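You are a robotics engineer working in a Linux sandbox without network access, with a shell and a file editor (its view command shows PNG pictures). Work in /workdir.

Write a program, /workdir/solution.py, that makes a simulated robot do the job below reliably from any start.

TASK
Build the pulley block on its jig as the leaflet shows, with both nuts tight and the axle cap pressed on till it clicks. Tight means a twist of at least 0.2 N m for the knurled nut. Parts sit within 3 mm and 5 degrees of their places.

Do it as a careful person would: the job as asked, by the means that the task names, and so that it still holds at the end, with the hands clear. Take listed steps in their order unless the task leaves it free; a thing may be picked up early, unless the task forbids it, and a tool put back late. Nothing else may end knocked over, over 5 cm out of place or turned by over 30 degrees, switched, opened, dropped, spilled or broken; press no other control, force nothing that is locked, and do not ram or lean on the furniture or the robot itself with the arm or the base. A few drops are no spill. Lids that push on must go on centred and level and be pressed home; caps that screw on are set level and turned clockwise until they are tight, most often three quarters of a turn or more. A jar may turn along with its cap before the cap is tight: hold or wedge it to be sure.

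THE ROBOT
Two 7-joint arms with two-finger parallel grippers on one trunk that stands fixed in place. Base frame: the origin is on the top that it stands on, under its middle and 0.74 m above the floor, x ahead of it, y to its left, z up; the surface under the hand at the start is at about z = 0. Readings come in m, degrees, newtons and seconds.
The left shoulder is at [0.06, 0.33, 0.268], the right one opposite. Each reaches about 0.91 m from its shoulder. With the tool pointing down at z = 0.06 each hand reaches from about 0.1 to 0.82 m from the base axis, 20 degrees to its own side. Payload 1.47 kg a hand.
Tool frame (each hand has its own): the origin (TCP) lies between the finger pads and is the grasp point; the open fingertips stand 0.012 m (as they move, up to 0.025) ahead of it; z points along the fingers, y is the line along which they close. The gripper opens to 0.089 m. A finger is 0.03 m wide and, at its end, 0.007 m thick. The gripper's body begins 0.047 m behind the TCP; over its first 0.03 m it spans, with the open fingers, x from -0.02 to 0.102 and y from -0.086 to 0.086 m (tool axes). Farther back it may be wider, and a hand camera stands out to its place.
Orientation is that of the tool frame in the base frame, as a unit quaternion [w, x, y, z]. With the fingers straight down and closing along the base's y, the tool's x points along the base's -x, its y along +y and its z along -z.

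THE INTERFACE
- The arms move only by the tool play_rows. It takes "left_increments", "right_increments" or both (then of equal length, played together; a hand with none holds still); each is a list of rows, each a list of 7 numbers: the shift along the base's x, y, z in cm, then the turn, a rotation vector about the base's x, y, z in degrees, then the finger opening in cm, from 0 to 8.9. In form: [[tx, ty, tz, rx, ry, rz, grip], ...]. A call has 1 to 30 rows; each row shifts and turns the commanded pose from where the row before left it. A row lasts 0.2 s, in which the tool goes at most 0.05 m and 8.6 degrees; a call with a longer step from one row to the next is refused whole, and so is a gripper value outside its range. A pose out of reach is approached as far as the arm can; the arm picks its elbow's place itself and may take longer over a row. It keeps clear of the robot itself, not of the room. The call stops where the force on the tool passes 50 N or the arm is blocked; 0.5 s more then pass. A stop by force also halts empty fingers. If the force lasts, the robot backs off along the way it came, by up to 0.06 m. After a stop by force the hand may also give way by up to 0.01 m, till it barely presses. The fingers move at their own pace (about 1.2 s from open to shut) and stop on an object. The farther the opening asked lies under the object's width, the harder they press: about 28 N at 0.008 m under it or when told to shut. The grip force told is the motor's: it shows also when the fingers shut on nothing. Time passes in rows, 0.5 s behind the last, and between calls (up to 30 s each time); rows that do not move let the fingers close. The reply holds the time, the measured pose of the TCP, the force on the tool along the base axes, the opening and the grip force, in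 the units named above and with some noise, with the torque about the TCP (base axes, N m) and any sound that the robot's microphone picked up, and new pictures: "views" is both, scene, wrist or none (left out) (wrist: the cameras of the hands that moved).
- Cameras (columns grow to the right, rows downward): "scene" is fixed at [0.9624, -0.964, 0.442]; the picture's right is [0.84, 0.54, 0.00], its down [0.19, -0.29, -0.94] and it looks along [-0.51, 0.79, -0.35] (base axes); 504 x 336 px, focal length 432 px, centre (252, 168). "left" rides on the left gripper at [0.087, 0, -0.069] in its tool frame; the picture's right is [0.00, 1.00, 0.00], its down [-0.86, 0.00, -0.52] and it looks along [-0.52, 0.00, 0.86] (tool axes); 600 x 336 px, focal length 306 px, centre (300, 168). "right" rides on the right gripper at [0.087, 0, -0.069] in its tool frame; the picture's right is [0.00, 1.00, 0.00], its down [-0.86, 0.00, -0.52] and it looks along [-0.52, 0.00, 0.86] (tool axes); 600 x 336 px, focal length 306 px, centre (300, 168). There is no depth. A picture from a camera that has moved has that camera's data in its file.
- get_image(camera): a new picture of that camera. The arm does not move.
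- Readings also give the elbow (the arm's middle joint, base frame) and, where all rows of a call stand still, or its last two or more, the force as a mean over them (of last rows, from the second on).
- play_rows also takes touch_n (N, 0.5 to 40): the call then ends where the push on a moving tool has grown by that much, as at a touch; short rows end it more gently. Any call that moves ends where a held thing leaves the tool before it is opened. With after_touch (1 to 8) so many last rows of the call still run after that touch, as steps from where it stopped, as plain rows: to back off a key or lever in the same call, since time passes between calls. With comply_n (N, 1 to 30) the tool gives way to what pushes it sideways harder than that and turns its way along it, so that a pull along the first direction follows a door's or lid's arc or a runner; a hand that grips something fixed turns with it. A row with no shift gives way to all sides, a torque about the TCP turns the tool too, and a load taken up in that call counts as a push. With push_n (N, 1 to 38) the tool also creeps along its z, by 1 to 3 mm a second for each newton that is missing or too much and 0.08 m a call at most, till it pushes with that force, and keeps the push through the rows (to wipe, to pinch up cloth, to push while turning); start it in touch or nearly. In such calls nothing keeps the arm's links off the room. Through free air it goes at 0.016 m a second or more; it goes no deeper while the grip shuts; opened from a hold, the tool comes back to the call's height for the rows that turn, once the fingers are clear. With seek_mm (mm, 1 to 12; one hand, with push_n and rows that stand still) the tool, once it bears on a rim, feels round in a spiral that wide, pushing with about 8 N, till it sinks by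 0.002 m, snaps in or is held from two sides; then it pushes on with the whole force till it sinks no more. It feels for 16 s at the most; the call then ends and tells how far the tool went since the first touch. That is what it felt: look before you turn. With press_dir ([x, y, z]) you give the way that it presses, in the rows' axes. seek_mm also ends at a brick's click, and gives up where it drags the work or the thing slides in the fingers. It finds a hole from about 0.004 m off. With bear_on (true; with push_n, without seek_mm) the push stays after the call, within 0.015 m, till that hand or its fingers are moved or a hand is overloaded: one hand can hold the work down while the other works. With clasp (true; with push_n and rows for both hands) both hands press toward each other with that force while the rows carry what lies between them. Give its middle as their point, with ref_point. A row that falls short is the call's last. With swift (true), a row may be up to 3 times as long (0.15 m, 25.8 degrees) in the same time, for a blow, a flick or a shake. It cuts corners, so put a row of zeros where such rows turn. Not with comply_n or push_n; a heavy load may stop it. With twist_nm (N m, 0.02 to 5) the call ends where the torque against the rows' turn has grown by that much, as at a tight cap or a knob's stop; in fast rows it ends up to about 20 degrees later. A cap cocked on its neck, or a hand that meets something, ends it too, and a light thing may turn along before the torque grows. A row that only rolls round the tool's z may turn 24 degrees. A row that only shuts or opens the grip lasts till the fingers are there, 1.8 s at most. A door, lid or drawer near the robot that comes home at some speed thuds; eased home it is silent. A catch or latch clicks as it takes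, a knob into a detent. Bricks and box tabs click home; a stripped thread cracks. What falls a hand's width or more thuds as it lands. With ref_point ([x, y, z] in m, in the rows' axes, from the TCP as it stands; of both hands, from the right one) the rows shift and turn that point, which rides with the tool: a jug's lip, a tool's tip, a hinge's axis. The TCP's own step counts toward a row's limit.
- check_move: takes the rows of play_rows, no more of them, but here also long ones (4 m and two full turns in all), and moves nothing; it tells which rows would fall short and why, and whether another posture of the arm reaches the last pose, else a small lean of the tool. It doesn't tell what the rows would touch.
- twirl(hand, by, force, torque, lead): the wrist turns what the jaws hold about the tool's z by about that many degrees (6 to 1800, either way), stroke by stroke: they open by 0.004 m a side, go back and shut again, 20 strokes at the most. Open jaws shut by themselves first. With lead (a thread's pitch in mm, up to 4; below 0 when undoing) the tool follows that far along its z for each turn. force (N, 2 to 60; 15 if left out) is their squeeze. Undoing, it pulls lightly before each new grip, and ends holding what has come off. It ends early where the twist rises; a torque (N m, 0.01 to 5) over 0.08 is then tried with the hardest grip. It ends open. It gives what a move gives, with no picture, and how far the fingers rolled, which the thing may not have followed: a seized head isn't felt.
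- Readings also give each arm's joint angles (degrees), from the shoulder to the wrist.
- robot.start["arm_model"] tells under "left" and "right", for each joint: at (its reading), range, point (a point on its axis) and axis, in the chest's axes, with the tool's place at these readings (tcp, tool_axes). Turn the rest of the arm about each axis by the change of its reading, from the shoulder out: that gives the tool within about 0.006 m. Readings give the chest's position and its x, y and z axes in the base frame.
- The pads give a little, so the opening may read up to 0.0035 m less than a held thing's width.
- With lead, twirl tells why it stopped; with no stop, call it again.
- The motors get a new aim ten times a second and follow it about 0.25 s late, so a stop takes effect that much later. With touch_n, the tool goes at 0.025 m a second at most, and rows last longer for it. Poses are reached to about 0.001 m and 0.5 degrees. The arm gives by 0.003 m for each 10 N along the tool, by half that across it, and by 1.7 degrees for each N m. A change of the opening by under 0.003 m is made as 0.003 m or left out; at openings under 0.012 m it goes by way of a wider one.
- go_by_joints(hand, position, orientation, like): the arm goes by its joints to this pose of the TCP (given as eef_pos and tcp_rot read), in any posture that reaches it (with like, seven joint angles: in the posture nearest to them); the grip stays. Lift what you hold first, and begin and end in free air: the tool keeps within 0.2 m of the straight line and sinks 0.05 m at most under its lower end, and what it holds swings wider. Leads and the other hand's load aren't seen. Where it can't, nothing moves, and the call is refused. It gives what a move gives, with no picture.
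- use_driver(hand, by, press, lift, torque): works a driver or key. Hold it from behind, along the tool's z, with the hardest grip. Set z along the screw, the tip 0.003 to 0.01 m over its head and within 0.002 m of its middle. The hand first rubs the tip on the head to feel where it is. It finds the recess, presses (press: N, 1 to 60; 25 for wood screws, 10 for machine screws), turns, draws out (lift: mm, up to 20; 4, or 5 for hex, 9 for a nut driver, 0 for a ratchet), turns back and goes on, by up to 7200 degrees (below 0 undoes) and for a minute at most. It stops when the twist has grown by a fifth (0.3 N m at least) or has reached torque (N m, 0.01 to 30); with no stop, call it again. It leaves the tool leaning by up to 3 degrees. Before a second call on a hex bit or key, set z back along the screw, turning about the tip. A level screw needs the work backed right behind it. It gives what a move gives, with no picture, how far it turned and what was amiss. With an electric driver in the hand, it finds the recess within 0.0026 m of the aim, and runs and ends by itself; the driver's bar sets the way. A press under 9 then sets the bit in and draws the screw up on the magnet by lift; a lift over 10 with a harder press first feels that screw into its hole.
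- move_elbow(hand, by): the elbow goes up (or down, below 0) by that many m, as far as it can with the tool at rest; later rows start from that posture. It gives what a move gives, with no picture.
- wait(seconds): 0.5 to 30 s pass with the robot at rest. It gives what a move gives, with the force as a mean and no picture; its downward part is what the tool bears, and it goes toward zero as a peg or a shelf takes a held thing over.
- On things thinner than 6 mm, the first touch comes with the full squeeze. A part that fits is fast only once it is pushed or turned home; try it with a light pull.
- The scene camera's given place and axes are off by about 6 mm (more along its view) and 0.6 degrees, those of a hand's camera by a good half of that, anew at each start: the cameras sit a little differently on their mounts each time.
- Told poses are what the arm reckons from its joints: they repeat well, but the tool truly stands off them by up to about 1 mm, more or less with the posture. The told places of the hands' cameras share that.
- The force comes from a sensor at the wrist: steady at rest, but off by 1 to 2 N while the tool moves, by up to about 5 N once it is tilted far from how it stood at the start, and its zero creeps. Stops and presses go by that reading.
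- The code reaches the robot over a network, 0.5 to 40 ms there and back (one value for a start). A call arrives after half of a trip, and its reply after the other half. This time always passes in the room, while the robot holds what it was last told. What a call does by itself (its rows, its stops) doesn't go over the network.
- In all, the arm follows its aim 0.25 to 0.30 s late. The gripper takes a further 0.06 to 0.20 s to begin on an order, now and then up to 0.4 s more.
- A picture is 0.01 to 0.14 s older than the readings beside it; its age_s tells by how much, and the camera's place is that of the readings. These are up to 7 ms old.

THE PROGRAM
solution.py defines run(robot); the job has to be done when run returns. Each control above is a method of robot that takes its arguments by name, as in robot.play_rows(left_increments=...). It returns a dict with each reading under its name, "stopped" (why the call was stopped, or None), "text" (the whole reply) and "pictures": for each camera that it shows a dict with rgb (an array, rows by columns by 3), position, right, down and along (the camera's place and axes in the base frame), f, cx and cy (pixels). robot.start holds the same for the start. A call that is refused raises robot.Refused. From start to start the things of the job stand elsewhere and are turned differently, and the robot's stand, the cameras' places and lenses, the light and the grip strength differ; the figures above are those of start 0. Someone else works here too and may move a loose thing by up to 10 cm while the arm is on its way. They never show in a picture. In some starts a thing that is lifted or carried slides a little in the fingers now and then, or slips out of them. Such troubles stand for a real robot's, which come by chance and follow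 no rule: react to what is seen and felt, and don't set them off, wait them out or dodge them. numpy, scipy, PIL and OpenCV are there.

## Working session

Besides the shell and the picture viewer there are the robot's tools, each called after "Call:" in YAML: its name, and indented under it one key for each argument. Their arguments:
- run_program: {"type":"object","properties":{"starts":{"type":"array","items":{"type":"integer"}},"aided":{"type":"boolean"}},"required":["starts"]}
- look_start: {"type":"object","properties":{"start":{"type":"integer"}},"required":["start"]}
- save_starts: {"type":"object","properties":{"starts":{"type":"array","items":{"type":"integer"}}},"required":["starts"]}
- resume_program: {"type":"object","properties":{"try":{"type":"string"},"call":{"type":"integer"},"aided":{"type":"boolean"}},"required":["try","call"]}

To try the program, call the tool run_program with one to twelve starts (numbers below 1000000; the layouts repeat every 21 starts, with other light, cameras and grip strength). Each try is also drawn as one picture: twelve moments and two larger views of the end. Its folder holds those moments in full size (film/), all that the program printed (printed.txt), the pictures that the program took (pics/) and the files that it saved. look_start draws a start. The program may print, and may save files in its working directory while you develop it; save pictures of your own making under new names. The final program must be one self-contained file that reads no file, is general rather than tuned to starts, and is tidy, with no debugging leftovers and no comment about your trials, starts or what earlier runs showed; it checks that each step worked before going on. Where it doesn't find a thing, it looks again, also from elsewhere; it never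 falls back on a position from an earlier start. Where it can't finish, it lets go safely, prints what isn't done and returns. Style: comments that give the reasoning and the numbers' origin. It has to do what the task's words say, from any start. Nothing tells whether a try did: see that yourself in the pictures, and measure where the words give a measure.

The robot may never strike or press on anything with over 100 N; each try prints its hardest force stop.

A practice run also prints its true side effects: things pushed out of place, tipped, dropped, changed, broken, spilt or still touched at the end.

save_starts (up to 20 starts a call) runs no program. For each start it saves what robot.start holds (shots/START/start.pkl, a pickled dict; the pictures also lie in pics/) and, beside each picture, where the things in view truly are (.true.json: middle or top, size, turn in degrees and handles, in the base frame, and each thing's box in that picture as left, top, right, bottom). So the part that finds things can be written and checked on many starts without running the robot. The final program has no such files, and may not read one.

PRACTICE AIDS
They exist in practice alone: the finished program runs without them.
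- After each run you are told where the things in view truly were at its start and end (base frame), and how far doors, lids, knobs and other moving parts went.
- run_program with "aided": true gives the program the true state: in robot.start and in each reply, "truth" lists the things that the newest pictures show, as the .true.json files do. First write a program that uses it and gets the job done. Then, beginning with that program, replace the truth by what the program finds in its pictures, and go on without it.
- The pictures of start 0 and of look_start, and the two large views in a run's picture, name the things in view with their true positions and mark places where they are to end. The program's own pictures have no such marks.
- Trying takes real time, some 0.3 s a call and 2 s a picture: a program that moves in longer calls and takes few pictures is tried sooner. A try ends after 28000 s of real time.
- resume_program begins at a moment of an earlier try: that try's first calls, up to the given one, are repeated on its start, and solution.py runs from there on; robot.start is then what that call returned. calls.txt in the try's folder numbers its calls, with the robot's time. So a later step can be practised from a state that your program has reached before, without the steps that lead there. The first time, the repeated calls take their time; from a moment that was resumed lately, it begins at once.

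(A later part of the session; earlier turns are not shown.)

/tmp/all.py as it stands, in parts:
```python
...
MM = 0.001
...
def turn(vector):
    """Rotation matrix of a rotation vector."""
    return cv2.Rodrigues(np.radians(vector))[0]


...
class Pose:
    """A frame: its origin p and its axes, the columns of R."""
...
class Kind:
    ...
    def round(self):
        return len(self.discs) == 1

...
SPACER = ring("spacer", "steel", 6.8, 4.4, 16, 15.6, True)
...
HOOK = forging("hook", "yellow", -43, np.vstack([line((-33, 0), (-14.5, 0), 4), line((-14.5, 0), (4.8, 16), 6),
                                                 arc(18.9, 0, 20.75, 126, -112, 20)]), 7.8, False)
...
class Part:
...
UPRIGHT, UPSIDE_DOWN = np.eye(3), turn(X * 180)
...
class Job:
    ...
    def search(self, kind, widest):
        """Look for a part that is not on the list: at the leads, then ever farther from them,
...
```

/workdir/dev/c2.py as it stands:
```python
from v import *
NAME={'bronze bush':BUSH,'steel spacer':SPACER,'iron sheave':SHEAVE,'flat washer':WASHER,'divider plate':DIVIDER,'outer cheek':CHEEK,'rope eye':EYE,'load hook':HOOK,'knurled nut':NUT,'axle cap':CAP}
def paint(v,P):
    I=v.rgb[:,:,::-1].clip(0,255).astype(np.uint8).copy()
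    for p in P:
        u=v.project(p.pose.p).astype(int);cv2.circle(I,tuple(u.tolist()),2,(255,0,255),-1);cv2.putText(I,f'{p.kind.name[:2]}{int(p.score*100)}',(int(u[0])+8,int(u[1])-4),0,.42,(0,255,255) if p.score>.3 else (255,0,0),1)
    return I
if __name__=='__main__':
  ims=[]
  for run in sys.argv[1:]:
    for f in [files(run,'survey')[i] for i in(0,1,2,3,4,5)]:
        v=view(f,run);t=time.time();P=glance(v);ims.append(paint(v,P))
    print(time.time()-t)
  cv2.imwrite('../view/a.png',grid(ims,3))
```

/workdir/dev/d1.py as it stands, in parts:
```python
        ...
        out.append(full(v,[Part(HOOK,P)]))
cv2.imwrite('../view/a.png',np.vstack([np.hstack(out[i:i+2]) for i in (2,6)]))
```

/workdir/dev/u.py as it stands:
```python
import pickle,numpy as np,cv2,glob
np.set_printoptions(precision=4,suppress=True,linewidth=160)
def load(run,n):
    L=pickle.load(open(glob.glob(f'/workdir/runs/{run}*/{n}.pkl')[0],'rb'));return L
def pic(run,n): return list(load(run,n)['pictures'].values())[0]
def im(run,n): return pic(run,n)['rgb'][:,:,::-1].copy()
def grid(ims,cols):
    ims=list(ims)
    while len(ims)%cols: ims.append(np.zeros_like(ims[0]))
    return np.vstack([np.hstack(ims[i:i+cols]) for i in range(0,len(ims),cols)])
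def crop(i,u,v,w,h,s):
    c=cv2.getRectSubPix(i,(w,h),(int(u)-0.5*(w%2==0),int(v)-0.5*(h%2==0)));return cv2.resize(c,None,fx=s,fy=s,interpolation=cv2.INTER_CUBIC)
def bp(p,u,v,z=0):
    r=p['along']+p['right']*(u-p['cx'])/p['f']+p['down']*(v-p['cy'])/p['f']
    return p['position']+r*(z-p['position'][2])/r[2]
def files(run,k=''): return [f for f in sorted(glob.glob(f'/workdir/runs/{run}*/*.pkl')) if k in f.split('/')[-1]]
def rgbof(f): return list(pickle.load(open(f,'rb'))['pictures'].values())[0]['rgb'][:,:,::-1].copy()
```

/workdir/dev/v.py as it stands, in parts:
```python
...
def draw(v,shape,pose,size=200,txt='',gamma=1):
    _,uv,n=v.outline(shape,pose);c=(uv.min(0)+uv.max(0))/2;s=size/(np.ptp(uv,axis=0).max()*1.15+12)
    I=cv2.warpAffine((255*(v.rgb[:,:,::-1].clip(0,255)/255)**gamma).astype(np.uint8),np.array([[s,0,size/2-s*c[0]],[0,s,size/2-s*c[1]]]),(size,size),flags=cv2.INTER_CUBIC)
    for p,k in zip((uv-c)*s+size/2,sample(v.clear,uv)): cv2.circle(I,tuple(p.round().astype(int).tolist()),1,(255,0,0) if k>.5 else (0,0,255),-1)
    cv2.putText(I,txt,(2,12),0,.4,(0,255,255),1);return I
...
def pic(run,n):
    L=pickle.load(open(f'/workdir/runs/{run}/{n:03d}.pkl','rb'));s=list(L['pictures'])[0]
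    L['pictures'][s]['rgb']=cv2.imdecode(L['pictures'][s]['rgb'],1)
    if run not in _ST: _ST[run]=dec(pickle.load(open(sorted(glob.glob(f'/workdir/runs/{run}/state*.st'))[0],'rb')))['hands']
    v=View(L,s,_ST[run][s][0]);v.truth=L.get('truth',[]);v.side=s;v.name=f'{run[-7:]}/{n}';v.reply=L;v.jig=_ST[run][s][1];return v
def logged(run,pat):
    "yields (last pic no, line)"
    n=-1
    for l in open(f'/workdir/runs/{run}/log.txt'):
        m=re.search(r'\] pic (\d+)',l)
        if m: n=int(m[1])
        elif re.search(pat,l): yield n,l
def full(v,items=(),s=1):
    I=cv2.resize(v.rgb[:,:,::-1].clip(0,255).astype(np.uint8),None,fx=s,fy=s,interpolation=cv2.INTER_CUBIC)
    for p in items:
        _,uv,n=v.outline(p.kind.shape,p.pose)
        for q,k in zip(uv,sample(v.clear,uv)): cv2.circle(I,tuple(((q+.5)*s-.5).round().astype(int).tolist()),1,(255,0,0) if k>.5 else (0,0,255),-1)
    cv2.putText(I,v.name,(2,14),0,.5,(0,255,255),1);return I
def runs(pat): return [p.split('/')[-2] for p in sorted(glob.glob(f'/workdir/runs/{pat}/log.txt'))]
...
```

Call:
run_program:
  starts: [3,4,6,8,9,10,12,13]
  aided: true

```text
start 3: the program ran to its end; ended at 626 s after 451 calls; force stops 0; side effects: none; picture: runs/018_start3/film.png
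truly, at the start (base frame, m): bronze bush middle [0.627, 0.206, 0.008], turned 95.0 degrees; iron sheave middle [0.612, 0.421, 0.007], turned -52.0 degrees; steel spacer middle [0.399, 0.108, 0.008], turned 88.0 degrees; steel spacer middle [0.313, 0.092, 0.008], turned -78.0 degrees; divider plate middle [0.528, -0.208, 0.02], turned 87.0 degrees; bronze bush middle [0.567, 0.064, 0.008], turned -87.0 degrees; iron sheave middle [0.439, 0.384, 0.007], turned 68.0 degrees; load hook middle [0.529, -0.368, 0.008], turned -23.0 degrees; rope eye middle [0.303, -0.418, 0.008], turned -63.0 degrees; divider plate middle [0.445, -0.22, 0.02], turned 91.0 degrees; bronze bush middle [0.349, 0.179, 0.008], turned 111.0 degrees; iron sheave middle [0.474, 0.474, 0.007], turned 128.0 degrees; steel spacer middle [0.6, 0.349, 0.008], turned -112.0 degrees; steel spacer middle [0.471, 0.292, 0.008], turned -158.0 degrees; outer cheek middle [0.356, -0.22, 0.02], turned 90.0 degrees; flat washer middle [0.377, -0.085, 0.016], turned 86.0 degrees
truly, at the end (base frame, m): bronze bush middle [0.627, 0.206, 0.008], turned 95.0 degrees; iron sheave middle [0.612, 0.421, 0.007], turned -52.0 degrees; steel spacer middle [0.399, 0.108, 0.008], turned 88.0 degrees; steel spacer middle [0.313, 0.092, 0.008], turned -78.0 degrees; divider plate middle [0.528, -0.208, 0.02], turned 87.0 degrees; bronze bush middle [0.567, 0.064, 0.008], turned -87.0 degrees; iron sheave middle [0.439, 0.384, 0.007], turned 68.0 degrees; load hook middle [0.529, -0.368, 0.008], turned -23.0 degrees; rope eye middle [0.303, -0.418, 0.008], turned -63.0 degrees; divider plate middle [0.445, -0.22, 0.02], turned 91.0 degrees; bronze bush middle [0.349, 0.179, 0.008], turned 111.0 degrees; iron sheave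 middle [0.474, 0.474, 0.007], turned 128.0 degrees; steel spacer middle [0.6, 0.349, 0.008], turned -112.0 degrees; steel spacer middle [0.471, 0.292, 0.008], turned -158.0 degrees; outer cheek middle [0.356, -0.22, 0.02], turned 90.0 degrees; flat washer middle [0.418, -0.535, 0.001], turned 60.0 degrees
t 626.3 calls 451 pics 58

start 4: the program ran to its end; ended at 656 s after 478 calls; force stops 0; side effects: none; picture: runs/018_start4/film.png
truly, at the start (base frame, m): bronze bush middle [0.516, 0.41, 0.008], turned 19.0 degrees; iron sheave middle [0.351, 0.314, 0.007], turned -9.0 degrees; steel spacer middle [0.51, 0.346, 0.008], turned 60.0 degrees; steel spacer middle [0.41, 0.084, 0.008], turned -156.0 degrees; divider plate middle [0.55, -0.202, 0.02], turned 89.0 degrees; bronze bush middle [0.331, -0.029, 0.008], turned -90.0 degrees; iron sheave middle [0.36, 0.412, 0.007], turned -121.0 degrees; load hook middle [0.477, -0.412, 0.008], turned 134.0 degrees; rope eye middle [0.299, -0.427, 0.008], turned -169.0 degrees; divider plate middle [0.445, -0.22, 0.02], turned 91.0 degrees; bronze bush middle [0.42, 0.521, 0.008], turned 152.0 degrees; iron sheave middle [0.583, 0.316, 0.007], turned 26.0 degrees; steel spacer middle [0.632, 0.041, 0.008], turned -71.0 degrees; steel spacer middle [0.453, 0.377, 0.008], turned -73.0 degrees; outer cheek middle [0.356, -0.22, 0.02], turned 90.0 degrees; flat washer middle [0.387, -0.083, 0.016], turned 86.0 degrees
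truly, at the end (base frame, m): bronze bush middle [0.516, 0.41, 0.008], turned 19.0 degrees; iron sheave middle [0.351, 0.314, 0.007], turned -9.0 degrees; steel spacer middle [0.51, 0.346, 0.008], turned 60.0 degrees; steel spacer middle [0.41, 0.084, 0.008], turned -156.0 degrees; divider plate middle [0.55, -0.202, 0.02], turned 89.0 degrees; bronze bush middle [0.331, -0.029, 0.008], turned -90.0 degrees; iron sheave middle [0.36, 0.412, 0.007], turned -121.0 degrees; load hook middle [0.477, -0.412, 0.008], turned 134.0 degrees; rope eye middle [0.299, -0.427, 0.008], turned -169.0 degrees; divider plate middle [0.445, -0.22, 0.02], turned 91.0 degrees; bronze bush middle [0.42, 0.521, 0.008], turned 152.0 degrees; iron sheave middle [0.583, 0.316, 0.007], turned 26.0 degrees; steel spacer middle [0.632, 0.041, 0.008], turned -71.0 degrees; steel spacer middle [0.453, 0.377, 0.008], turned -73.0 degrees; outer cheek middle [0.356, -0.22, 0.02], turned 90.0 degrees; flat washer middle [0.315, -0.594, 0.001], turned -85.0 degrees
t 656.2 calls 478 pics 58

start 6: the program ran to its end; ended at 633 s after 462 calls; force stops 0; side effects: none; picture: runs/018_start6/film.png
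truly, at the start (base frame, m): bronze bush middle [0.47, 0.357, 0.008], turned 147.0 degrees; iron sheave middle [0.327, 0.199, 0.007], turned -71.0 degrees; steel spacer middle [0.599, 0.214, 0.008], turned -142.0 degrees; steel spacer middle [0.549, 0.426, 0.008], turned -21.0 degrees; divider plate middle [0.534, -0.27, 0.02], turned 88.0 degrees; bronze bush middle [0.614, 0.268, 0.008], turned -97.0 degrees; iron sheave middle [0.281, 0.355, 0.007], turned -76.0 degrees; load hook middle [0.518, -0.493, 0.008], turned -5.0 degrees; rope eye middle [0.366, -0.403, 0.008], turned 160.0 degrees; divider plate middle [0.444, -0.256, 0.02], turned 95.0 degrees; bronze bush middle [0.391, 0.182, 0.008], turned -5.0 degrees; iron sheave middle [0.381, 0.315, 0.007], turned 3.0 degrees; steel spacer middle [0.554, 0.082, 0.008], turned 116.0 degrees; steel spacer middle [0.472, 0.295, 0.008], turned 147.0 degrees; outer cheek middle [0.356, -0.27, 0.02], turned 90.0 degrees; flat washer middle [0.392, -0.134, 0.016], turned 91.0 degrees
truly, at the end (base frame, m): iron sheave middle [0.327, 0.199, 0.007], turned -71.0 degrees; divider plate middle [0.534, -0.27, 0.02], turned 88.0 degrees; bronze bush middle [0.614, 0.268, 0.008], turned -97.0 degrees; iron sheave middle [0.281, 0.355, 0.007], turned -76.0 degrees; load hook middle [0.518, -0.493, 0.008], turned -5.0 degrees; rope eye middle [0.366, -0.403, 0.008], turned 160.0 degrees; divider plate middle [0.444, -0.256, 0.02], turned 95.0 degrees; bronze bush middle [0.391, 0.182, 0.008], turned -5.0 degrees; iron sheave middle [0.381, 0.315, 0.007], turned 3.0 degrees; steel spacer middle [0.554, 0.082, 0.008], turned 116.0 degrees; steel spacer middle [0.472, 0.295, 0.008], turned 147.0 degrees; outer cheek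 middle [0.356, -0.27, 0.02], turned 90.0 degrees; flat washer middle [0.301, -0.615, 0.001], turned 101.0 degrees; flat washer middle [0.379, -0.078, 0.016], turned 97.0 degrees; knurled nut middle [0.491, 0.236, 0.007], turned -23.0 degrees; knurled nut middle [0.549, 0.307, 0.007], turned -156.0 degrees
t 632.9 calls 462 pics 58

start 8: the program ran to its end; ended at 648 s after 464 calls; force stops 0; side effects: hoist leaflet is still touched; picture: runs/018_start8/film.png
truly, at the start (base frame, m): bronze bush middle [0.56, -0.003, 0.008], turned -43.0 degrees; iron sheave middle [0.422, 0.522, 0.007], turned 56.0 degrees; steel spacer middle [0.636, 0.228, 0.008], turned -16.0 degrees; steel spacer middle [0.436, 0.439, 0.008], turned -38.0 degrees; divider plate middle [0.534, -0.22, 0.02], turned 88.0 degrees; bronze bush middle [0.286, 0.217, 0.008], turned -144.0 degrees; iron sheave middle [0.228, 0.373, 0.007], turned -23.0 degrees; load hook middle [0.517, -0.433, 0.008], turned -145.0 degrees; rope eye middle [0.381, -0.389, 0.008], turned 107.0 degrees; divider plate middle [0.445, -0.22, 0.02], turned 91.0 degrees; bronze bush middle [0.431, 0.258, 0.008], turned 14.0 degrees; iron sheave middle [0.513, 0.459, 0.007], turned -132.0 degrees; steel spacer middle [0.591, 0.081, 0.008], turned -117.0 degrees; steel spacer middle [0.35, 0.297, 0.008], turned 39.0 degrees; outer cheek middle [0.356, -0.22, 0.02], turned 90.0 degrees; flat washer middle [0.376, -0.084, 0.016], turned 86.0 degrees
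truly, at the end (base frame, m): bronze bush middle [0.56, -0.003, 0.008], turned -43.0 degrees; iron sheave middle [0.422, 0.522, 0.007], turned 56.0 degrees; steel spacer middle [0.636, 0.228, 0.008], turned -16.0 degrees; divider plate middle [0.534, -0.22, 0.02], turned 88.0 degrees; bronze bush middle [0.286, 0.217, 0.008], turned -144.0 degrees; iron sheave middle [0.228, 0.373, 0.007], turned -23.0 degrees; load hook middle [0.517, -0.433, 0.008], turned -145.0 degrees; rope eye middle [0.381, -0.389, 0.008], turned 107.0 degrees; divider plate middle [0.445, -0.22, 0.02], turned 91.0 degrees; bronze bush middle [0.431, 0.258, 0.008], turned 14.0 degrees; iron sheave middle [0.513, 0.459, 0.007], turned -132.0 degrees; steel spacer middle [0.591, 0.081, 0.008], turned -117.0 degrees; steel spacer middle [0.35, 0.297, 0.008], turned 39.0 degrees; outer cheek middle [0.356, -0.22, 0.02], turned 90.0 degrees; flat washer middle [0.417, -0.617, 0.001], turned 107.0 degrees; flat washer middle [0.381, -0.03, 0.016], turned 86.0 degrees
t 647.5 calls 464 pics 58

start 9: the program ran to its end; ended at 640 s after 470 calls; force stops 0; side effects: none; picture: runs/018_start9/film.png
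truly, at the start (base frame, m): bronze bush middle [0.531, 0.442, 0.008], turned -64.0 degrees; iron sheave middle [0.4, 0.17, 0.007], turned 23.0 degrees; steel spacer middle [0.501, 0.256, 0.008], turned 80.0 degrees; steel spacer middle [0.568, 0.084, 0.008], turned -85.0 degrees; divider plate middle [0.534, -0.32, 0.02], turned 88.0 degrees; bronze bush middle [0.618, 0.195, 0.008], turned -134.0 degrees; iron sheave middle [0.249, 0.311, 0.007], turned -105.0 degrees; load hook middle [0.45, -0.586, 0.008], turned 64.0 degrees; rope eye middle [0.331, -0.086, 0.008], turned 88.0 degrees; divider plate middle [0.445, -0.32, 0.02], turned 91.0 degrees; bronze bush middle [0.354, 0.287, 0.008], turned -120.0 degrees; iron sheave middle [0.571, 0.375, 0.007], turned -8.0 degrees; steel spacer middle [0.586, 0.233, 0.008], turned 102.0 degrees; steel spacer middle [0.222, 0.389, 0.008], turned -129.0 degrees; outer cheek middle [0.356, -0.32, 0.02], turned 90.0 degrees; flat washer middle [0.385, -0.186, 0.016], turned 91.0 degrees
truly, at the end (base frame, m): bronze bush middle [0.531, 0.442, 0.008], turned -64.0 degrees; iron sheave middle [0.4, 0.17, 0.007], turned 23.0 degrees; steel spacer middle [0.501, 0.256, 0.008], turned 80.0 degrees; steel spacer middle [0.568, 0.084, 0.008], turned -85.0 degrees; divider plate middle [0.534, -0.32, 0.02], turned 88.0 degrees; bronze bush middle [0.618, 0.195, 0.008], turned -134.0 degrees; iron sheave middle [0.249, 0.311, 0.007], turned -105.0 degrees; load hook middle [0.45, -0.586, 0.008], turned 64.0 degrees; rope eye middle [0.331, -0.086, 0.008], turned 88.0 degrees; divider plate middle [0.445, -0.32, 0.02], turned 91.0 degrees; bronze bush middle [0.354, 0.287, 0.008], turned -120.0 degrees; iron sheave middle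 [0.571, 0.375, 0.007], turned -8.0 degrees; steel spacer middle [0.586, 0.233, 0.008], turned 102.0 degrees; steel spacer middle [0.222, 0.389, 0.008], turned -129.0 degrees; outer cheek middle [0.356, -0.32, 0.02], turned 90.0 degrees; flat washer middle [0.266, -0.679, 0.001], turned 82.0 degrees
t 640.5 calls 470 pics 58

start 10: the program ran to its end; ended at 623 s after 447 calls; force stops 0; side effects: none; picture: runs/018_start10/film.png
truly, at the start (base frame, m): bronze bush middle [0.447, 0.164, 0.008], turned -91.0 degrees; iron sheave middle [0.455, 0.446, 0.007], turned 42.0 degrees; steel spacer middle [0.355, 0.076, 0.008], turned -115.0 degrees; steel spacer middle [0.571, -0.017, 0.008], turned 179.0 degrees; divider plate middle [0.534, -0.32, 0.02], turned 88.0 degrees; iron sheave middle [0.459, 0.326, 0.007], turned 125.0 degrees; load hook middle [0.502, -0.457, 0.008], turned -30.0 degrees; rope eye middle [0.26, -0.503, 0.008], turned -164.0 degrees; divider plate middle [0.445, -0.32, 0.02], turned 91.0 degrees; bronze bush middle [0.593, 0.244, 0.008], turned 122.0 degrees; iron sheave middle [0.211, 0.328, 0.007], turned -123.0 degrees; steel spacer middle [0.593, 0.041, 0.008], turned -134.0 degrees; steel spacer middle [0.33, 0.02, 0.008], turned -42.0 degrees; outer cheek middle [0.356, -0.32, 0.02], turned 90.0 degrees; flat washer middle [0.383, -0.185, 0.016], turned 90.0 degrees; flat washer middle [0.383, -0.125, 0.016], turned 90.0 degrees
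truly, at the end (base frame, m): bronze bush middle [0.447, 0.164, 0.008], turned -91.0 degrees; iron sheave middle [0.455, 0.446, 0.007], turned 42.0 degrees; steel spacer middle [0.355, 0.076, 0.008], turned -115.0 degrees; steel spacer middle [0.571, -0.017, 0.008], turned 179.0 degrees; divider plate middle [0.534, -0.32, 0.02], turned 88.0 degrees; iron sheave middle [0.459, 0.326, 0.007], turned 125.0 degrees; load hook middle [0.502, -0.457, 0.008], turned -30.0 degrees; rope eye middle [0.26, -0.503, 0.008], turned -164.0 degrees; divider plate middle [0.445, -0.32, 0.02], turned 91.0 degrees; bronze bush middle [0.593, 0.244, 0.008], turned 122.0 degrees; iron sheave middle [0.211, 0.328, 0.007], turned -123.0 degrees; steel spacer middle [0.593, 0.041, 0.008], turned -134.0 degrees; steel spacer middle [0.33, 0.02, 0.008], turned -42.0 degrees; outer cheek middle [0.356, -0.32, 0.02], turned 90.0 degrees; flat washer middle [0.21, -0.705, 0.001], turned 93.0 degrees; flat washer middle [0.383, -0.125, 0.016], turned 90.0 degrees
t 623.0 calls 447 pics 58

start 12: the program ran to its end; ended at 615 s after 462 calls; force stops 0; side effects: none; picture: runs/018_start12/film.png
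truly, at the start (base frame, m): bronze bush middle [0.572, -0.013, 0.008], turned -132.0 degrees; iron sheave middle [0.385, 0.251, 0.007], turned 72.0 degrees; steel spacer middle [0.627, 0.011, 0.008], turned -6.0 degrees; steel spacer middle [0.483, 0.386, 0.008], turned 73.0 degrees; divider plate middle [0.547, -0.283, 0.02], turned 90.0 degrees; bronze bush middle [0.331, -0.046, 0.008], turned -20.0 degrees; iron sheave middle [0.618, 0.396, 0.007], turned 123.0 degrees; load hook middle [0.584, -0.487, 0.008], turned -95.0 degrees; rope eye middle [0.386, -0.413, 0.008], turned 173.0 degrees; divider plate middle [0.435, -0.286, 0.02], turned 93.0 degrees; bronze bush middle [0.454, 0.27, 0.008], turned -24.0 degrees; iron sheave middle [0.409, 0.401, 0.007], turned -76.0 degrees; steel spacer middle [0.55, 0.264, 0.008], turned -175.0 degrees; steel spacer middle [0.567, 0.039, 0.008], turned 48.0 degrees; outer cheek middle [0.356, -0.27, 0.02], turned 90.0 degrees; flat washer middle [0.382, -0.134, 0.016], turned 90.0 degrees
truly, at the end (base frame, m): bronze bush middle [0.572, -0.013, 0.008], turned -132.0 degrees; iron sheave middle [0.385, 0.251, 0.007], turned 72.0 degrees; steel spacer middle [0.627, 0.011, 0.008], turned -6.0 degrees; steel spacer middle [0.483, 0.386, 0.008], turned 73.0 degrees; divider plate middle [0.547, -0.283, 0.02], turned 90.0 degrees; bronze bush middle [0.331, -0.046, 0.008], turned -20.0 degrees; iron sheave middle [0.618, 0.396, 0.007], turned 123.0 degrees; load hook middle [0.584, -0.487, 0.008], turned -95.0 degrees; rope eye middle [0.386, -0.413, 0.008], turned 173.0 degrees; divider plate middle [0.435, -0.286, 0.02], turned 93.0 degrees; bronze bush middle [0.454, 0.27, 0.008], turned -24.0 degrees; iron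 sheave middle [0.409, 0.401, 0.007], turned -76.0 degrees; steel spacer middle [0.55, 0.264, 0.008], turned -175.0 degrees; steel spacer middle [0.567, 0.039, 0.008], turned 48.0 degrees; outer cheek middle [0.356, -0.27, 0.02], turned 90.0 degrees; flat washer middle [0.454, -0.599, 0.001], turned 104.0 degrees
t 615.1 calls 462 pics 58

start 13: the program ran to its end; ended at 656 s after 480 calls; force stops 0; side effects: none; picture: runs/018_start13/film.png
truly, at the start (base frame, m): bronze bush middle [0.303, 0.002, 0.008], turned -37.0 degrees; iron sheave middle [0.576, 0.5, 0.007], turned 63.0 degrees; steel spacer middle [0.29, 0.097, 0.008], turned -102.0 degrees; steel spacer middle [0.368, 0.157, 0.008], turned -138.0 degrees; divider plate middle [0.534, -0.27, 0.02], turned 88.0 degrees; bronze bush middle [0.305, 0.16, 0.008], turned -87.0 degrees; iron sheave middle [0.388, 0.235, 0.007], turned -87.0 degrees; load hook middle [0.513, -0.486, 0.008], turned -126.0 degrees; rope eye middle [0.354, -0.414, 0.008], turned -140.0 degrees; divider plate middle [0.454, -0.257, 0.02], turned 89.0 degrees; bronze bush middle [0.442, 0.445, 0.008], turned 114.0 degrees; iron sheave middle [0.515, 0.236, 0.007], turned -81.0 degrees; steel spacer middle [0.398, 0.121, 0.008], turned 32.0 degrees; steel spacer middle [0.485, 0.408, 0.008], turned 74.0 degrees; outer cheek middle [0.362, -0.285, 0.02], turned 89.0 degrees; flat washer middle [0.39, -0.137, 0.016], turned 87.0 degrees
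truly, at the end (base frame, m): bronze bush middle [0.303, 0.002, 0.008], turned -37.0 degrees; iron sheave middle [0.576, 0.5, 0.007], turned 63.0 degrees; steel spacer middle [0.29, 0.097, 0.008], turned -102.0 degrees; steel spacer middle [0.368, 0.157, 0.008], turned -138.0 degrees; divider plate middle [0.534, -0.27, 0.02], turned 88.0 degrees; bronze bush middle [0.305, 0.16, 0.008], turned -87.0 degrees; iron sheave middle [0.388, 0.235, 0.007], turned -87.0 degrees; load hook middle [0.513, -0.486, 0.008], turned -126.0 degrees; rope eye middle [0.354, -0.414, 0.008], turned -140.0 degrees; divider plate middle [0.454, -0.257, 0.02], turned 89.0 degrees; bronze bush middle [0.442, 0.445, 0.008], turned 114.0 degrees; iron sheave middle [0.515, 0.236, 0.007], turned -81.0 degrees; steel spacer middle [0.398, 0.121, 0.008], turned 32.0 degrees; outer cheek middle [0.362, -0.285, 0.02], turned 89.0 degrees; flat washer middle [0.31, -0.594, 0.001], turned 74.0 degrees; flat washer middle [0.375, -0.076, 0.016], turned 85.0 degrees
t 656.0 calls 480 pics 58
```

```bash
cd /workdir; cat > dev/w1.py <<'E'
import json,glob,sys,numpy as np
R=[json.loads(l) for f in glob.glob(f'/workdir/runs/{sys.argv[1]}*/res.txt') for l in open(f)]
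print(len(R))
for key in ('off','b'):
  print(key,'from -6 to +4 in 1 mm bins; o ok, l lost on lift, x not closed')
  for p in sorted({r['pitch'] for r in R}):
    for push in sorted({r['push'] for r in R}):
        S=[r for r in R if r['pitch']==p and r['push']==push]
        val=lambda r: r['off'] if key=='off' else r['b'][0]
        print(p,push,'|'.join(''.join('o' if r['ok'] else 'l' if r['w']>.0212 else 'x' for r in S if np.clip(np.floor(val(r)),-6,3)==b).ljust(6) for b in range(-6,4)))
for a in (.018,.02): print(a,np.mean([r['ok'] for r in R if r['ask']==a]))
E
python dev/w1.py 018; tail -3 runs/018_start8/res.txt; grep -h PRESS runs/01[678]*/log.txt | head
```

```text
320
off from -6 to +4 in 1 mm bins; o ok, l lost on lift, x not closed
30 0 x     |xx    |xxx   |xoxx  |xx    |oo    |x     |oxoox |xox   |      
30 2 xx    |x     |ox    |x     |oo    |o     |xoxxx |x     |xlx   |      
30 4 xx    |xx    |xll   |l     |xxx   |xxxlxx|o     |oxx   |x     |      
30 7 x     |xoxxx |lxx   |xx    |l     |ll    |o     |xx    |      |      
40 0 xx    |xx    |lo    |xl    |xlooo |olox  |      |lollx |o     |      
40 2       |ol    |ox    |ooxlx |xx    |ox    |xlo   |      |o     |      
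40 4 ol    |xoo   |      |oxo   |o     |xoll  |ooxxoo|      |x     |      
40 7       |xoll  |      |l     |lxlll |      |ol    |lxl   |xxoxo |      
50 0 xxx   |xxx   |lxoxx |o     |ox    |o     |oxoo  |ox    |xo    |      
50 2 x     |xxo   |x     |xoxx  |oxooo |      |x     |      |x     |      
50 4 xoxx  |x     |o     |loxo  |oo    |ooxxxo|o     |oxxxx |o     |      
50 7 o     |ooox  |      |olxx  |      |oooo  |      |xo    |o     |      
60 0 o     |xoo   |oo    |o     |oooool|oo    |o     |lo    |ooo   |      
60 2       |oxxx  |ooo   |oooo  |looo  |ooo   |      |ooo   |o     |      
60 4 o     |      |o     |ool   |o     |oo    |xoo   |xxo   |ooo   |      
60 7 o     |x     |ol    |oo    |oo    |ooo   |xxo   |ooxxoo|      |      
b from -6 to +4 in 1 mm bins; o ok, l lost on lift, x not closed
30 0 x     |xxx   |xx    |oxx   |xxo   |x     |oxx   |oxoox |o     |x     
30 2 xx    |x     |oxx   |      |oo    |o     |xoxx  |xx    |xlx   |      
30 4 x     |xx    |xl    |xl    |xl    |xx    |xxl   |xxoo  |xx    |xx    
30 7 xx    |xoxx  |x     |xlxx  |l     |l     |o     |l     |      |xx    
40 0 xx    |xox   |l     |xlo   |xlooxo|l     |ool   |      |lolx  |      
40 2       |ol    |ox    |ooxlx |ox    |xx    |lo    |x     |o     |      
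40 4 x     |oool  |      |o     |ooxo  |x     |ooxolol|x     |      |x     
40 7 x     |ll    |lo    |      |l     |xlll  |ol    |ll    |oo    |xxxx  
50 0 xx    |lxoxxxxx|x     |ox    |o     |o     |o     |oxoox |xo    |      
50 2 x     |xox   |xx    |xoxoo |oo    |x     |x     |      |x     |      
50 4 xox   |oxx   |x     |oo    |oox   |loxo  |oxox  |oxx   |xo    |      
50 7 x     |ooo   |xo    |ox    |lo    |oo    |o     |o     |      |xo    
60 0       |xooo  |oo    |oo    |oool  |ooo   |l     |oooo  |o     |      
60 2 xx    |oox   |oo    |olo   |oooooo|o     |o     |ooo   |o     |      
60 4       |o     |oo    |ol    |      |oo    |oo    |xxoo  |oxoo  |      
60 7 x     |o     |l     |o     |ooo   |oo    |ooo   |oxxxo |oxo   |      
0.018 0.40993788819875776
0.02 0.5094339622641509
{"side": "right", "pitch": 50, "yaw": 64, "off": -0.9, "push": 4, "ask": 0.018, "a": [-0.6, -0.7], "b": [-1.1, -0.4], "w": 0.0177, "fz": 4.2, "w2": 0.0172, "ok": false, "sc": 0.0}
{"side": "right", "pitch": 50, "yaw": 64, "off": -3.3, "push": 0, "ask": 0.02, "a": [-3.2, -0.4], "b": [-3.2, -0.1], "w": 0.0203, "fz": -1.1, "w2": 0.0203, "ok": false, "sc": 0.0}
{"side": "right", "pitch": 50, "yaw": 64, "off": -0.3, "push": 4, "ask": 0.02, "a": [0.1, -0.7], "b": [-0.4, -0.5], "w": 0.0185, "fz": 4.2, "w2": 0.0213, "ok": true, "sc": 0.0}
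```

View /workdir/runs/018_start8/film.png

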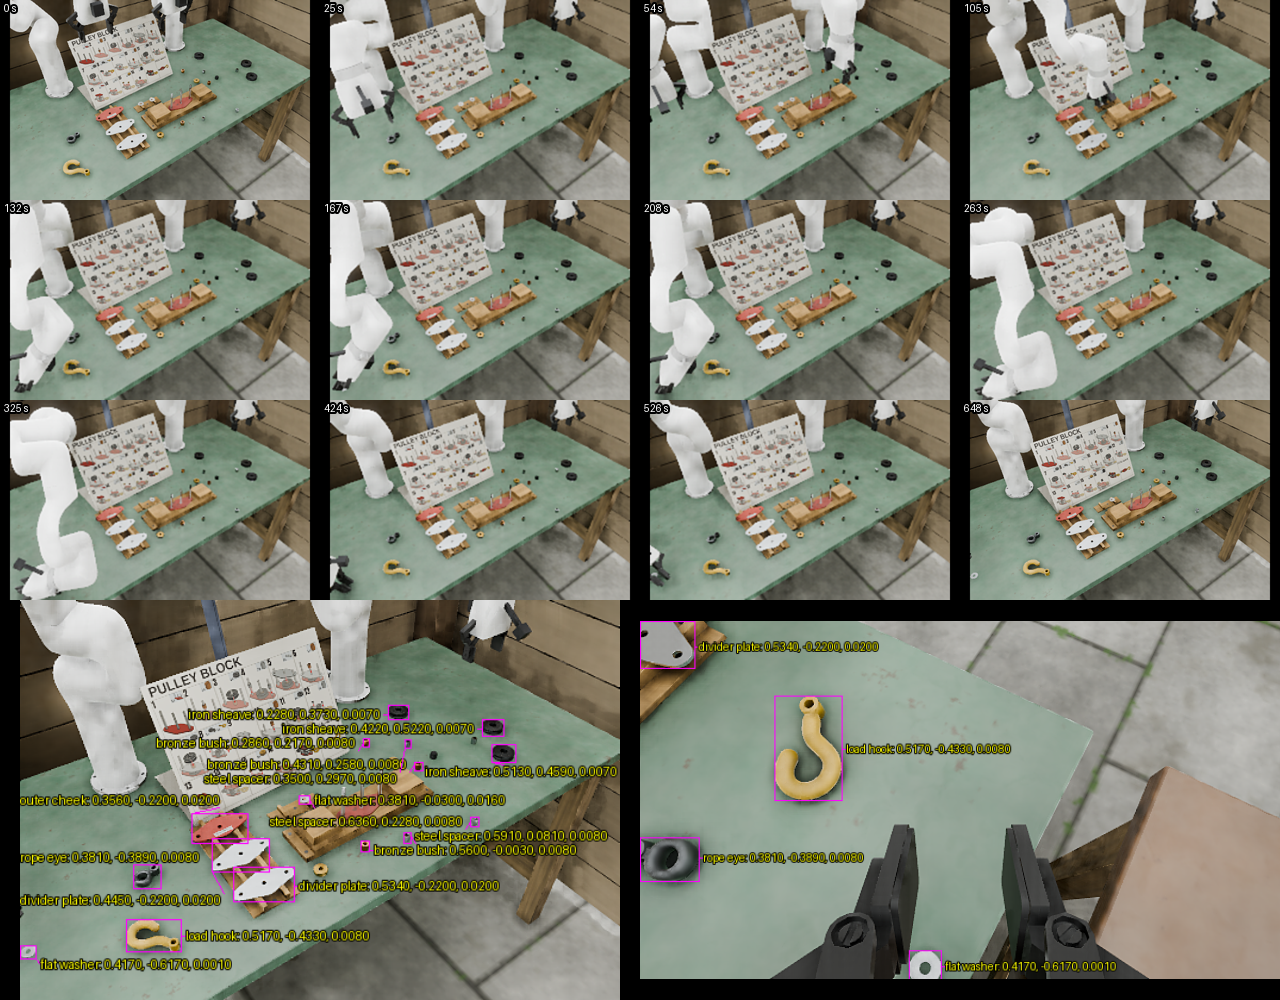

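```bash
cd /workdir; sed -i 's/^print(len(R))/print(len(R),[(p,round(np.mean([r["sc"]>.5 for r in R if r["pitch"]==p]),2)) for p in sorted({r["pitch"] for r in R})]);R=[r for r in R if r["sc"]>.5]/; s/for key in (.off.,.b.)/for key in ("off",)/' dev/w1.py; python dev/w1.py 018; cd dev; python - <<'E'
from v import *
import json
out=[]
for run in runs('018*')[:2]:
    R=[json.loads(l) for l in open(f'../runs/{run}/res.txt')]
    for k in (1,11,21,31):
        v=pic(run,18+k);I=full(v);cv2.putText(I,f"{R[k]['pitch']} {R[k]['sc']}",(200,14),0,.5,(0,255,255),1);out.append(cv2.resize(I,None,fx=.55,fy=.55))
cv2.imwrite('../view/a.png',grid(out,4))
E
grep -h locate ../runs/018_start8/log.txt
```

```text
320 [(30, np.float64(0.89)), (40, np.float64(1.0)), (50, np.float64(0.88)), (60, np.float64(0.99))]
off from -6 to +4 in 1 mm bins; o ok, l lost on lift, x not closed
30 0 x     |xx    |xxx   |xoxx  |x     |oo    |x     |oxoo  |xo    |      
30 2 xx    |x     |ox    |      |oo    |o     |xoxxx |x     |xlx   |      
30 4 xx    |xx    |xll   |l     |xx    |xxxlx |o     |ox    |x     |      
30 7 x     |xox   |lxx   |xx    |l     |ll    |o     |xx    |      |      
40 0 xx    |xx    |lo    |xl    |xlooo |olox  |      |lollx |o     |      
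40 2       |ol    |ox    |ooxlx |xx    |ox    |xlo   |      |o     |      
40 4 ol    |xoo   |      |oxo   |o     |xoll  |ooxxoo|      |x     |      
40 7       |xoll  |      |l     |lxlll |      |ol    |lxl   |xxoxo |      
50 0 xxx   |xx    |lxox  |o     |o     |o     |oxoo  |ox    |xo    |      
50 2       |xxo   |x     |xoxx  |oxooo |      |x     |      |x     |      
50 4 xoxx  |x     |o     |loxo  |oo    |oox   |o     |oxx   |o     |      
50 7 o     |ooo   |      |olxx  |      |oooo  |      |xo    |o     |      
60 0 o     |oo    |oo    |o     |oooool|oo    |o     |lo    |ooo   |      
60 2       |oxxx  |ooo   |oooo  |looo  |ooo   |      |ooo   |o     |      
60 4 o     |      |o     |ool   |o     |oo    |xoo   |xxo   |ooo   |      
60 7 o     |x     |ol    |oo    |oo    |ooo   |xxo   |ooxxoo|      |      
0.018 0.4370860927152318
0.02 0.5369127516778524
[28s c18] locate  -> (480.0 48.0 0.0 y90.0 t0.0)  cpu1.4
[63s c35] locate  -> (382.0 -54.0 0.0 y-89.0 t0.0)  cpu1.2
[63s c35] locate  -> (442.0 -220.0 0.0 y0.0 t0.0)  cpu1.3
[63s c35] locate  -> (184.0 -24.0 0.0 y4.0 t0.0)  cpu1.7Traceback (most recent call last):
  File "<stdin>", line 7, in <module>
  File "/workdir/dev/v.py", line 32, in pic
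    if run not in _ST: _ST[run]=dec(pickle.load(open(sorted(glob.glob(f'/workdir/runs/{run}/state*.st'))[0],'rb')))['hands']
                                                     ~~~~~~~~~~~~~~~~~~~~~~~~~~~~~~~~~~~~~~~~~~~~~~~~~~~^^^
IndexError: list index out of range
```

View /workdir/view/a.png

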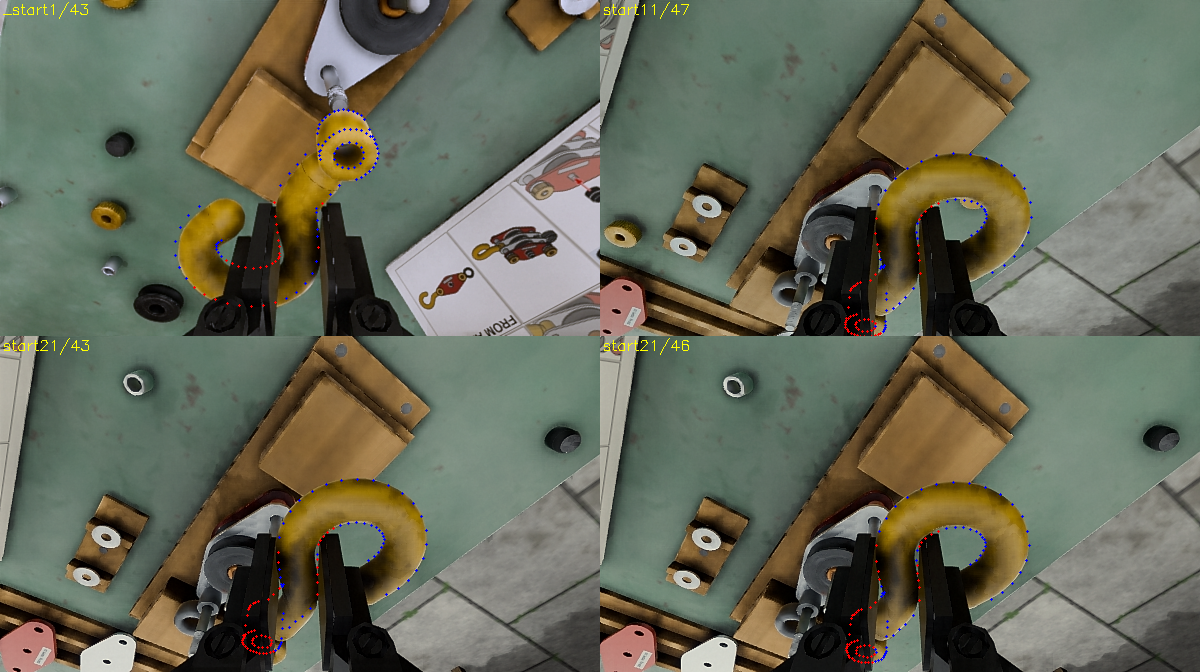

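```bash
cd /workdir/dev; cat > d2.py <<'E'
from v import *
NM={'bush':'bush','sheave':'sheave','spacer':'spacer','divider':'divider','rope eye':'eye','hook':'hook','outer cheek':'outer','washer':'washer','nut':'nut','cap':'cap'}
k=0;tot=0
for run in runs(sys.argv[1]):
    for n,l in logged(run,r'\] (inspect|take) +-> None'):
        m=re.search(r'\] ([a-z ]+)\((\S+) (\S+) (\S+) y(\S+) t(\S+)\)s(\S+)',l[l.index('F['):]);x,y,z,yw,t,s=map(float,m.groups()[1:])
        if 'take' in l: z0=z;continue
        v=pic(run,n);P=v.tool([x*MM,y*MM,z*MM]);tot+=1
        T=[t for t in v.truth if NM[m[1]] in t['name'] and np.linalg.norm(t['centre']-P)<.03]
        if not T: k+=1
        d=(T[0]['centre']-P)@v.tool.R/MM if T else np.zeros(3)
        if abs(z-z0)>1 or T and (np.abs(d).max()>1.2 or T[0]['tilt']>1): print(run,n,m[1],'z',z0,z,'s',s,'err',d.round(1),T and T[0]['tilt'])
print(tot,k)
E
python d2.py '01[67]*'; python - <<'E'
from v import *
out=[]
P=Pose(np.array([.2,.2465,.008]),UPRIGHT)
for n in (61,62,63,64,69,70):
    v=pic('017_start7',n);out.append(cv2.resize(full(v,[Part(SPACER,P)]),None,fx=.7,fy=.7))
cv2.imwrite('../view/a.png',grid(out,3))
E
```

```text
016_start0 45 hook z 19.3 20.4 s 0.54 err [ 0.3 -0.4 -0.7] 0
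017_start1 43 hook z 19.9 21.0 s 0.36 err [-0.8  1.2 -1. ] 0
017_start11 47 hook z 18.8 19.9 s 0.47 err [-0.1 -0.4 -0.5] 3
017_start11 73 outer cheek z 15.8 19.6 s 0.71 err [ 1.  -0.6  0. ] 0
017_start14 82 washer z 21.4 19.6 s 0.86 err [0. 0. 0.] []
017_start21 24 spacer z 23.0 22.2 s 0.36 err [-1.3  0.2  1.1] 0
017_start21 43 hook z 19.2 24.0 s 0.45 err [ 0.7  0.2 -3.8] 4
017_start7 80 outer cheek z 15.7 15.8 s 0.67 err [-0.1  1.3 -0.2] 0
131 15
```

View /workdir/view/a.png

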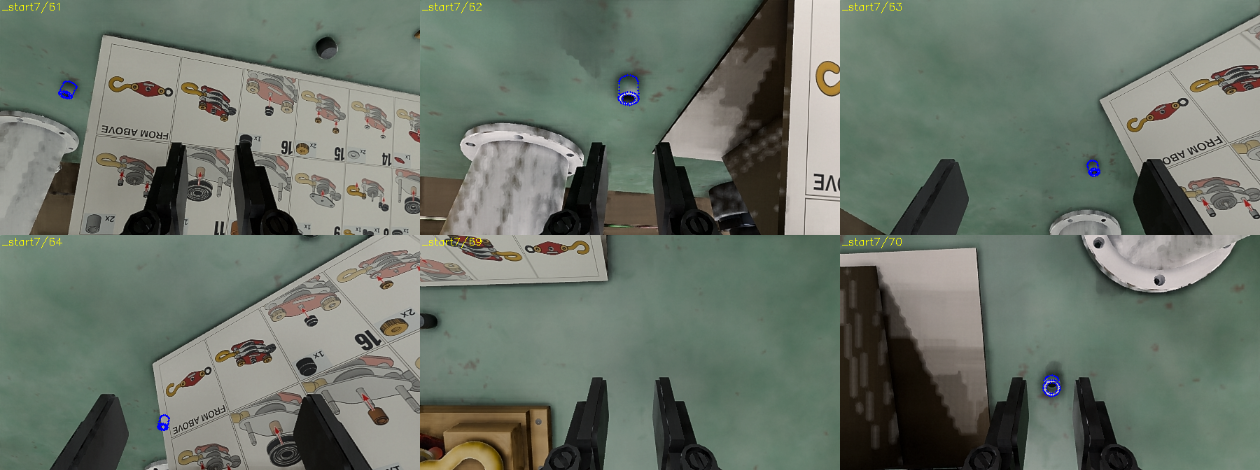

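```bash
cd /workdir/dev; cat c5.py; python - <<'E'
from v import *
out=[]
for run,ns in (('016_start0',(44,45,46)),('017_start1',(42,43,44)),('017_start21',(47,48,51))):
  for n in ns:
    v=pic(run,n);t=[t for t in v.truth if 'hook' in t['name']][0]
    out.append(draw(v,HOOK.shape,Pose(np.array(t['centre']),turn(Z*t['yaw'])),400,v.name))
cv2.imwrite('../view/a.png',grid(out,3))
print({t['name']:t['size'] for n in (0,1,4,5) for t in pic('016_start0',n).truth})
E
```

```text
from v import *
from c2 import NAME
def mk(name,p):
    if name=='hook':
        a,bx,by,cx,r,a0,a1,w,h=p
        path=np.vstack([line((-33, 0), (a, 0), 4), line((a, 0), (bx, by), 6),arc(cx, 0, r, a0*10, a1*10, 20)])
        return Shape(slab([arc(-43,0,9,50,310,24)],-8,8,True)+bore(-43,4.3,8),[rod(path,w,h),post(-43,0,9,-8,8,3)])
    if name=='eye':
        cx,r,w,h,br,hr=p
        return Shape(slab([arc(17.5,0,br,-130,130,24)],-8,8,True)+bore(17.5,hr,8),[rod(arc(cx,0,r,40,320,20),w,h),post(17.5,0,br,-8,8,3)])
    if name=='nut':
        r,b,t,hr=p
        return Shape(slab([arc(0,0,r)],b,t,True)+bore(0,hr,7),[post(0,0,r,b,t,3)])
    if name=='cap':
        r,t,rt,hr=p
        return Shape(slab([arc(0,0,r)],-7.5,t)+bore(0,hr,7.5)[:1]+[rim(arc(0,0,rt),7.5,1,crisp=True)],[post(0,0,r,-7.5,t,4)])
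    r,hr,h=p
    return ring('','',r,hr,h,name!='sheave').shape
P0=dict(hook=[-16,7,16,20,20.75,12.8,-12.2,7.8,8],eye=[-10,12.25,4.2,7,9,4.3],nut=[13.6,-3,7,4.1],cap=[8.8,4,7,4.1],bush=[7.9,4.1,16],spacer=[6.8,4.4,16],sheave=[25.9,8.9,14.5])
K=dict(hook=HOOK,eye=EYE,nut=NUT,cap=CAP,bush=BUSH,spacer=SPACER,sheave=SHEAVE)
ims=[]
for name in sys.argv[1:]:
    k=K[name];S=[]
    for run in RUNS:
        F=[f for f in files(run,name) if ('look' in f or ('shut' in f and run[:3]=='008')) and 'fell' not in f and not (run=='014' and name+'0' not in f)]
        if run=='009':continue
        for f in F[:2 if run[:3]!='008' else 4]:
            v=view(f,run);B=blobs(v,k,3)
            if not B: continue
            g=min(B,key=lambda b:apart(b.p,v.tool.p))
            if apart(g.p,v.tool.p)>.07:continue
            P,s=fit_pose([v],k.shape,k.colour,g,[10,10,0,0,0,10],(12,),(10,6,4,2) if name=='hook' else (4,2))
            if s>.25:S.append((v,P))
    def ev(p,keep=False):
        sh=mk(name,p);R=[fit_pose([v],sh,k.colour,P,[3,3,0,0,0,3*(not k.round)],(),(2,1.5)) for v,P in S]
        if keep: S[:]=[(v,r[0]) for (v,_),r in zip(S,R)]
        return np.mean([r[1] for r in R])
    p=np.array(P0[name],float);best=ev(p,True);print(name,len(S),best)
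    for st in(1,.5,.25,.12):
        for i in range(len(p)):
            for d in(st,-st):
                while True:
                    q=p.copy();q[i]+=d;s=ev(q)
                    if s>best+.001:p=q;best=ev(p,True)
                    else:break
    print(p,best,flush=True)
    for v,P in S[:2]+S[-2:]:ims.append(draw(v,mk(name,p),P,300,gamma=.6))
cv2.imwrite(f'../view/{sys.argv[1]}.png',grid(ims,4))
{'iron sheave': [0.052, 0.052, 0.014], 'steel spacer': [0.014, 0.014, 0.016], 'divider plate': [0.122, 0.058, 0.003], 'bronze bush': [0.016, 0.016, 0.016], 'load hook': [0.104, 0.066, 0.022], 'rope eye': [0.053, 0.032, 0.016], 'outer cheek': [0.122, 0.058, 0.004], 'flat washer': [0.024, 0.024, 0.002], 'knurled nut': [0.027, 0.027, 0.014]}
```

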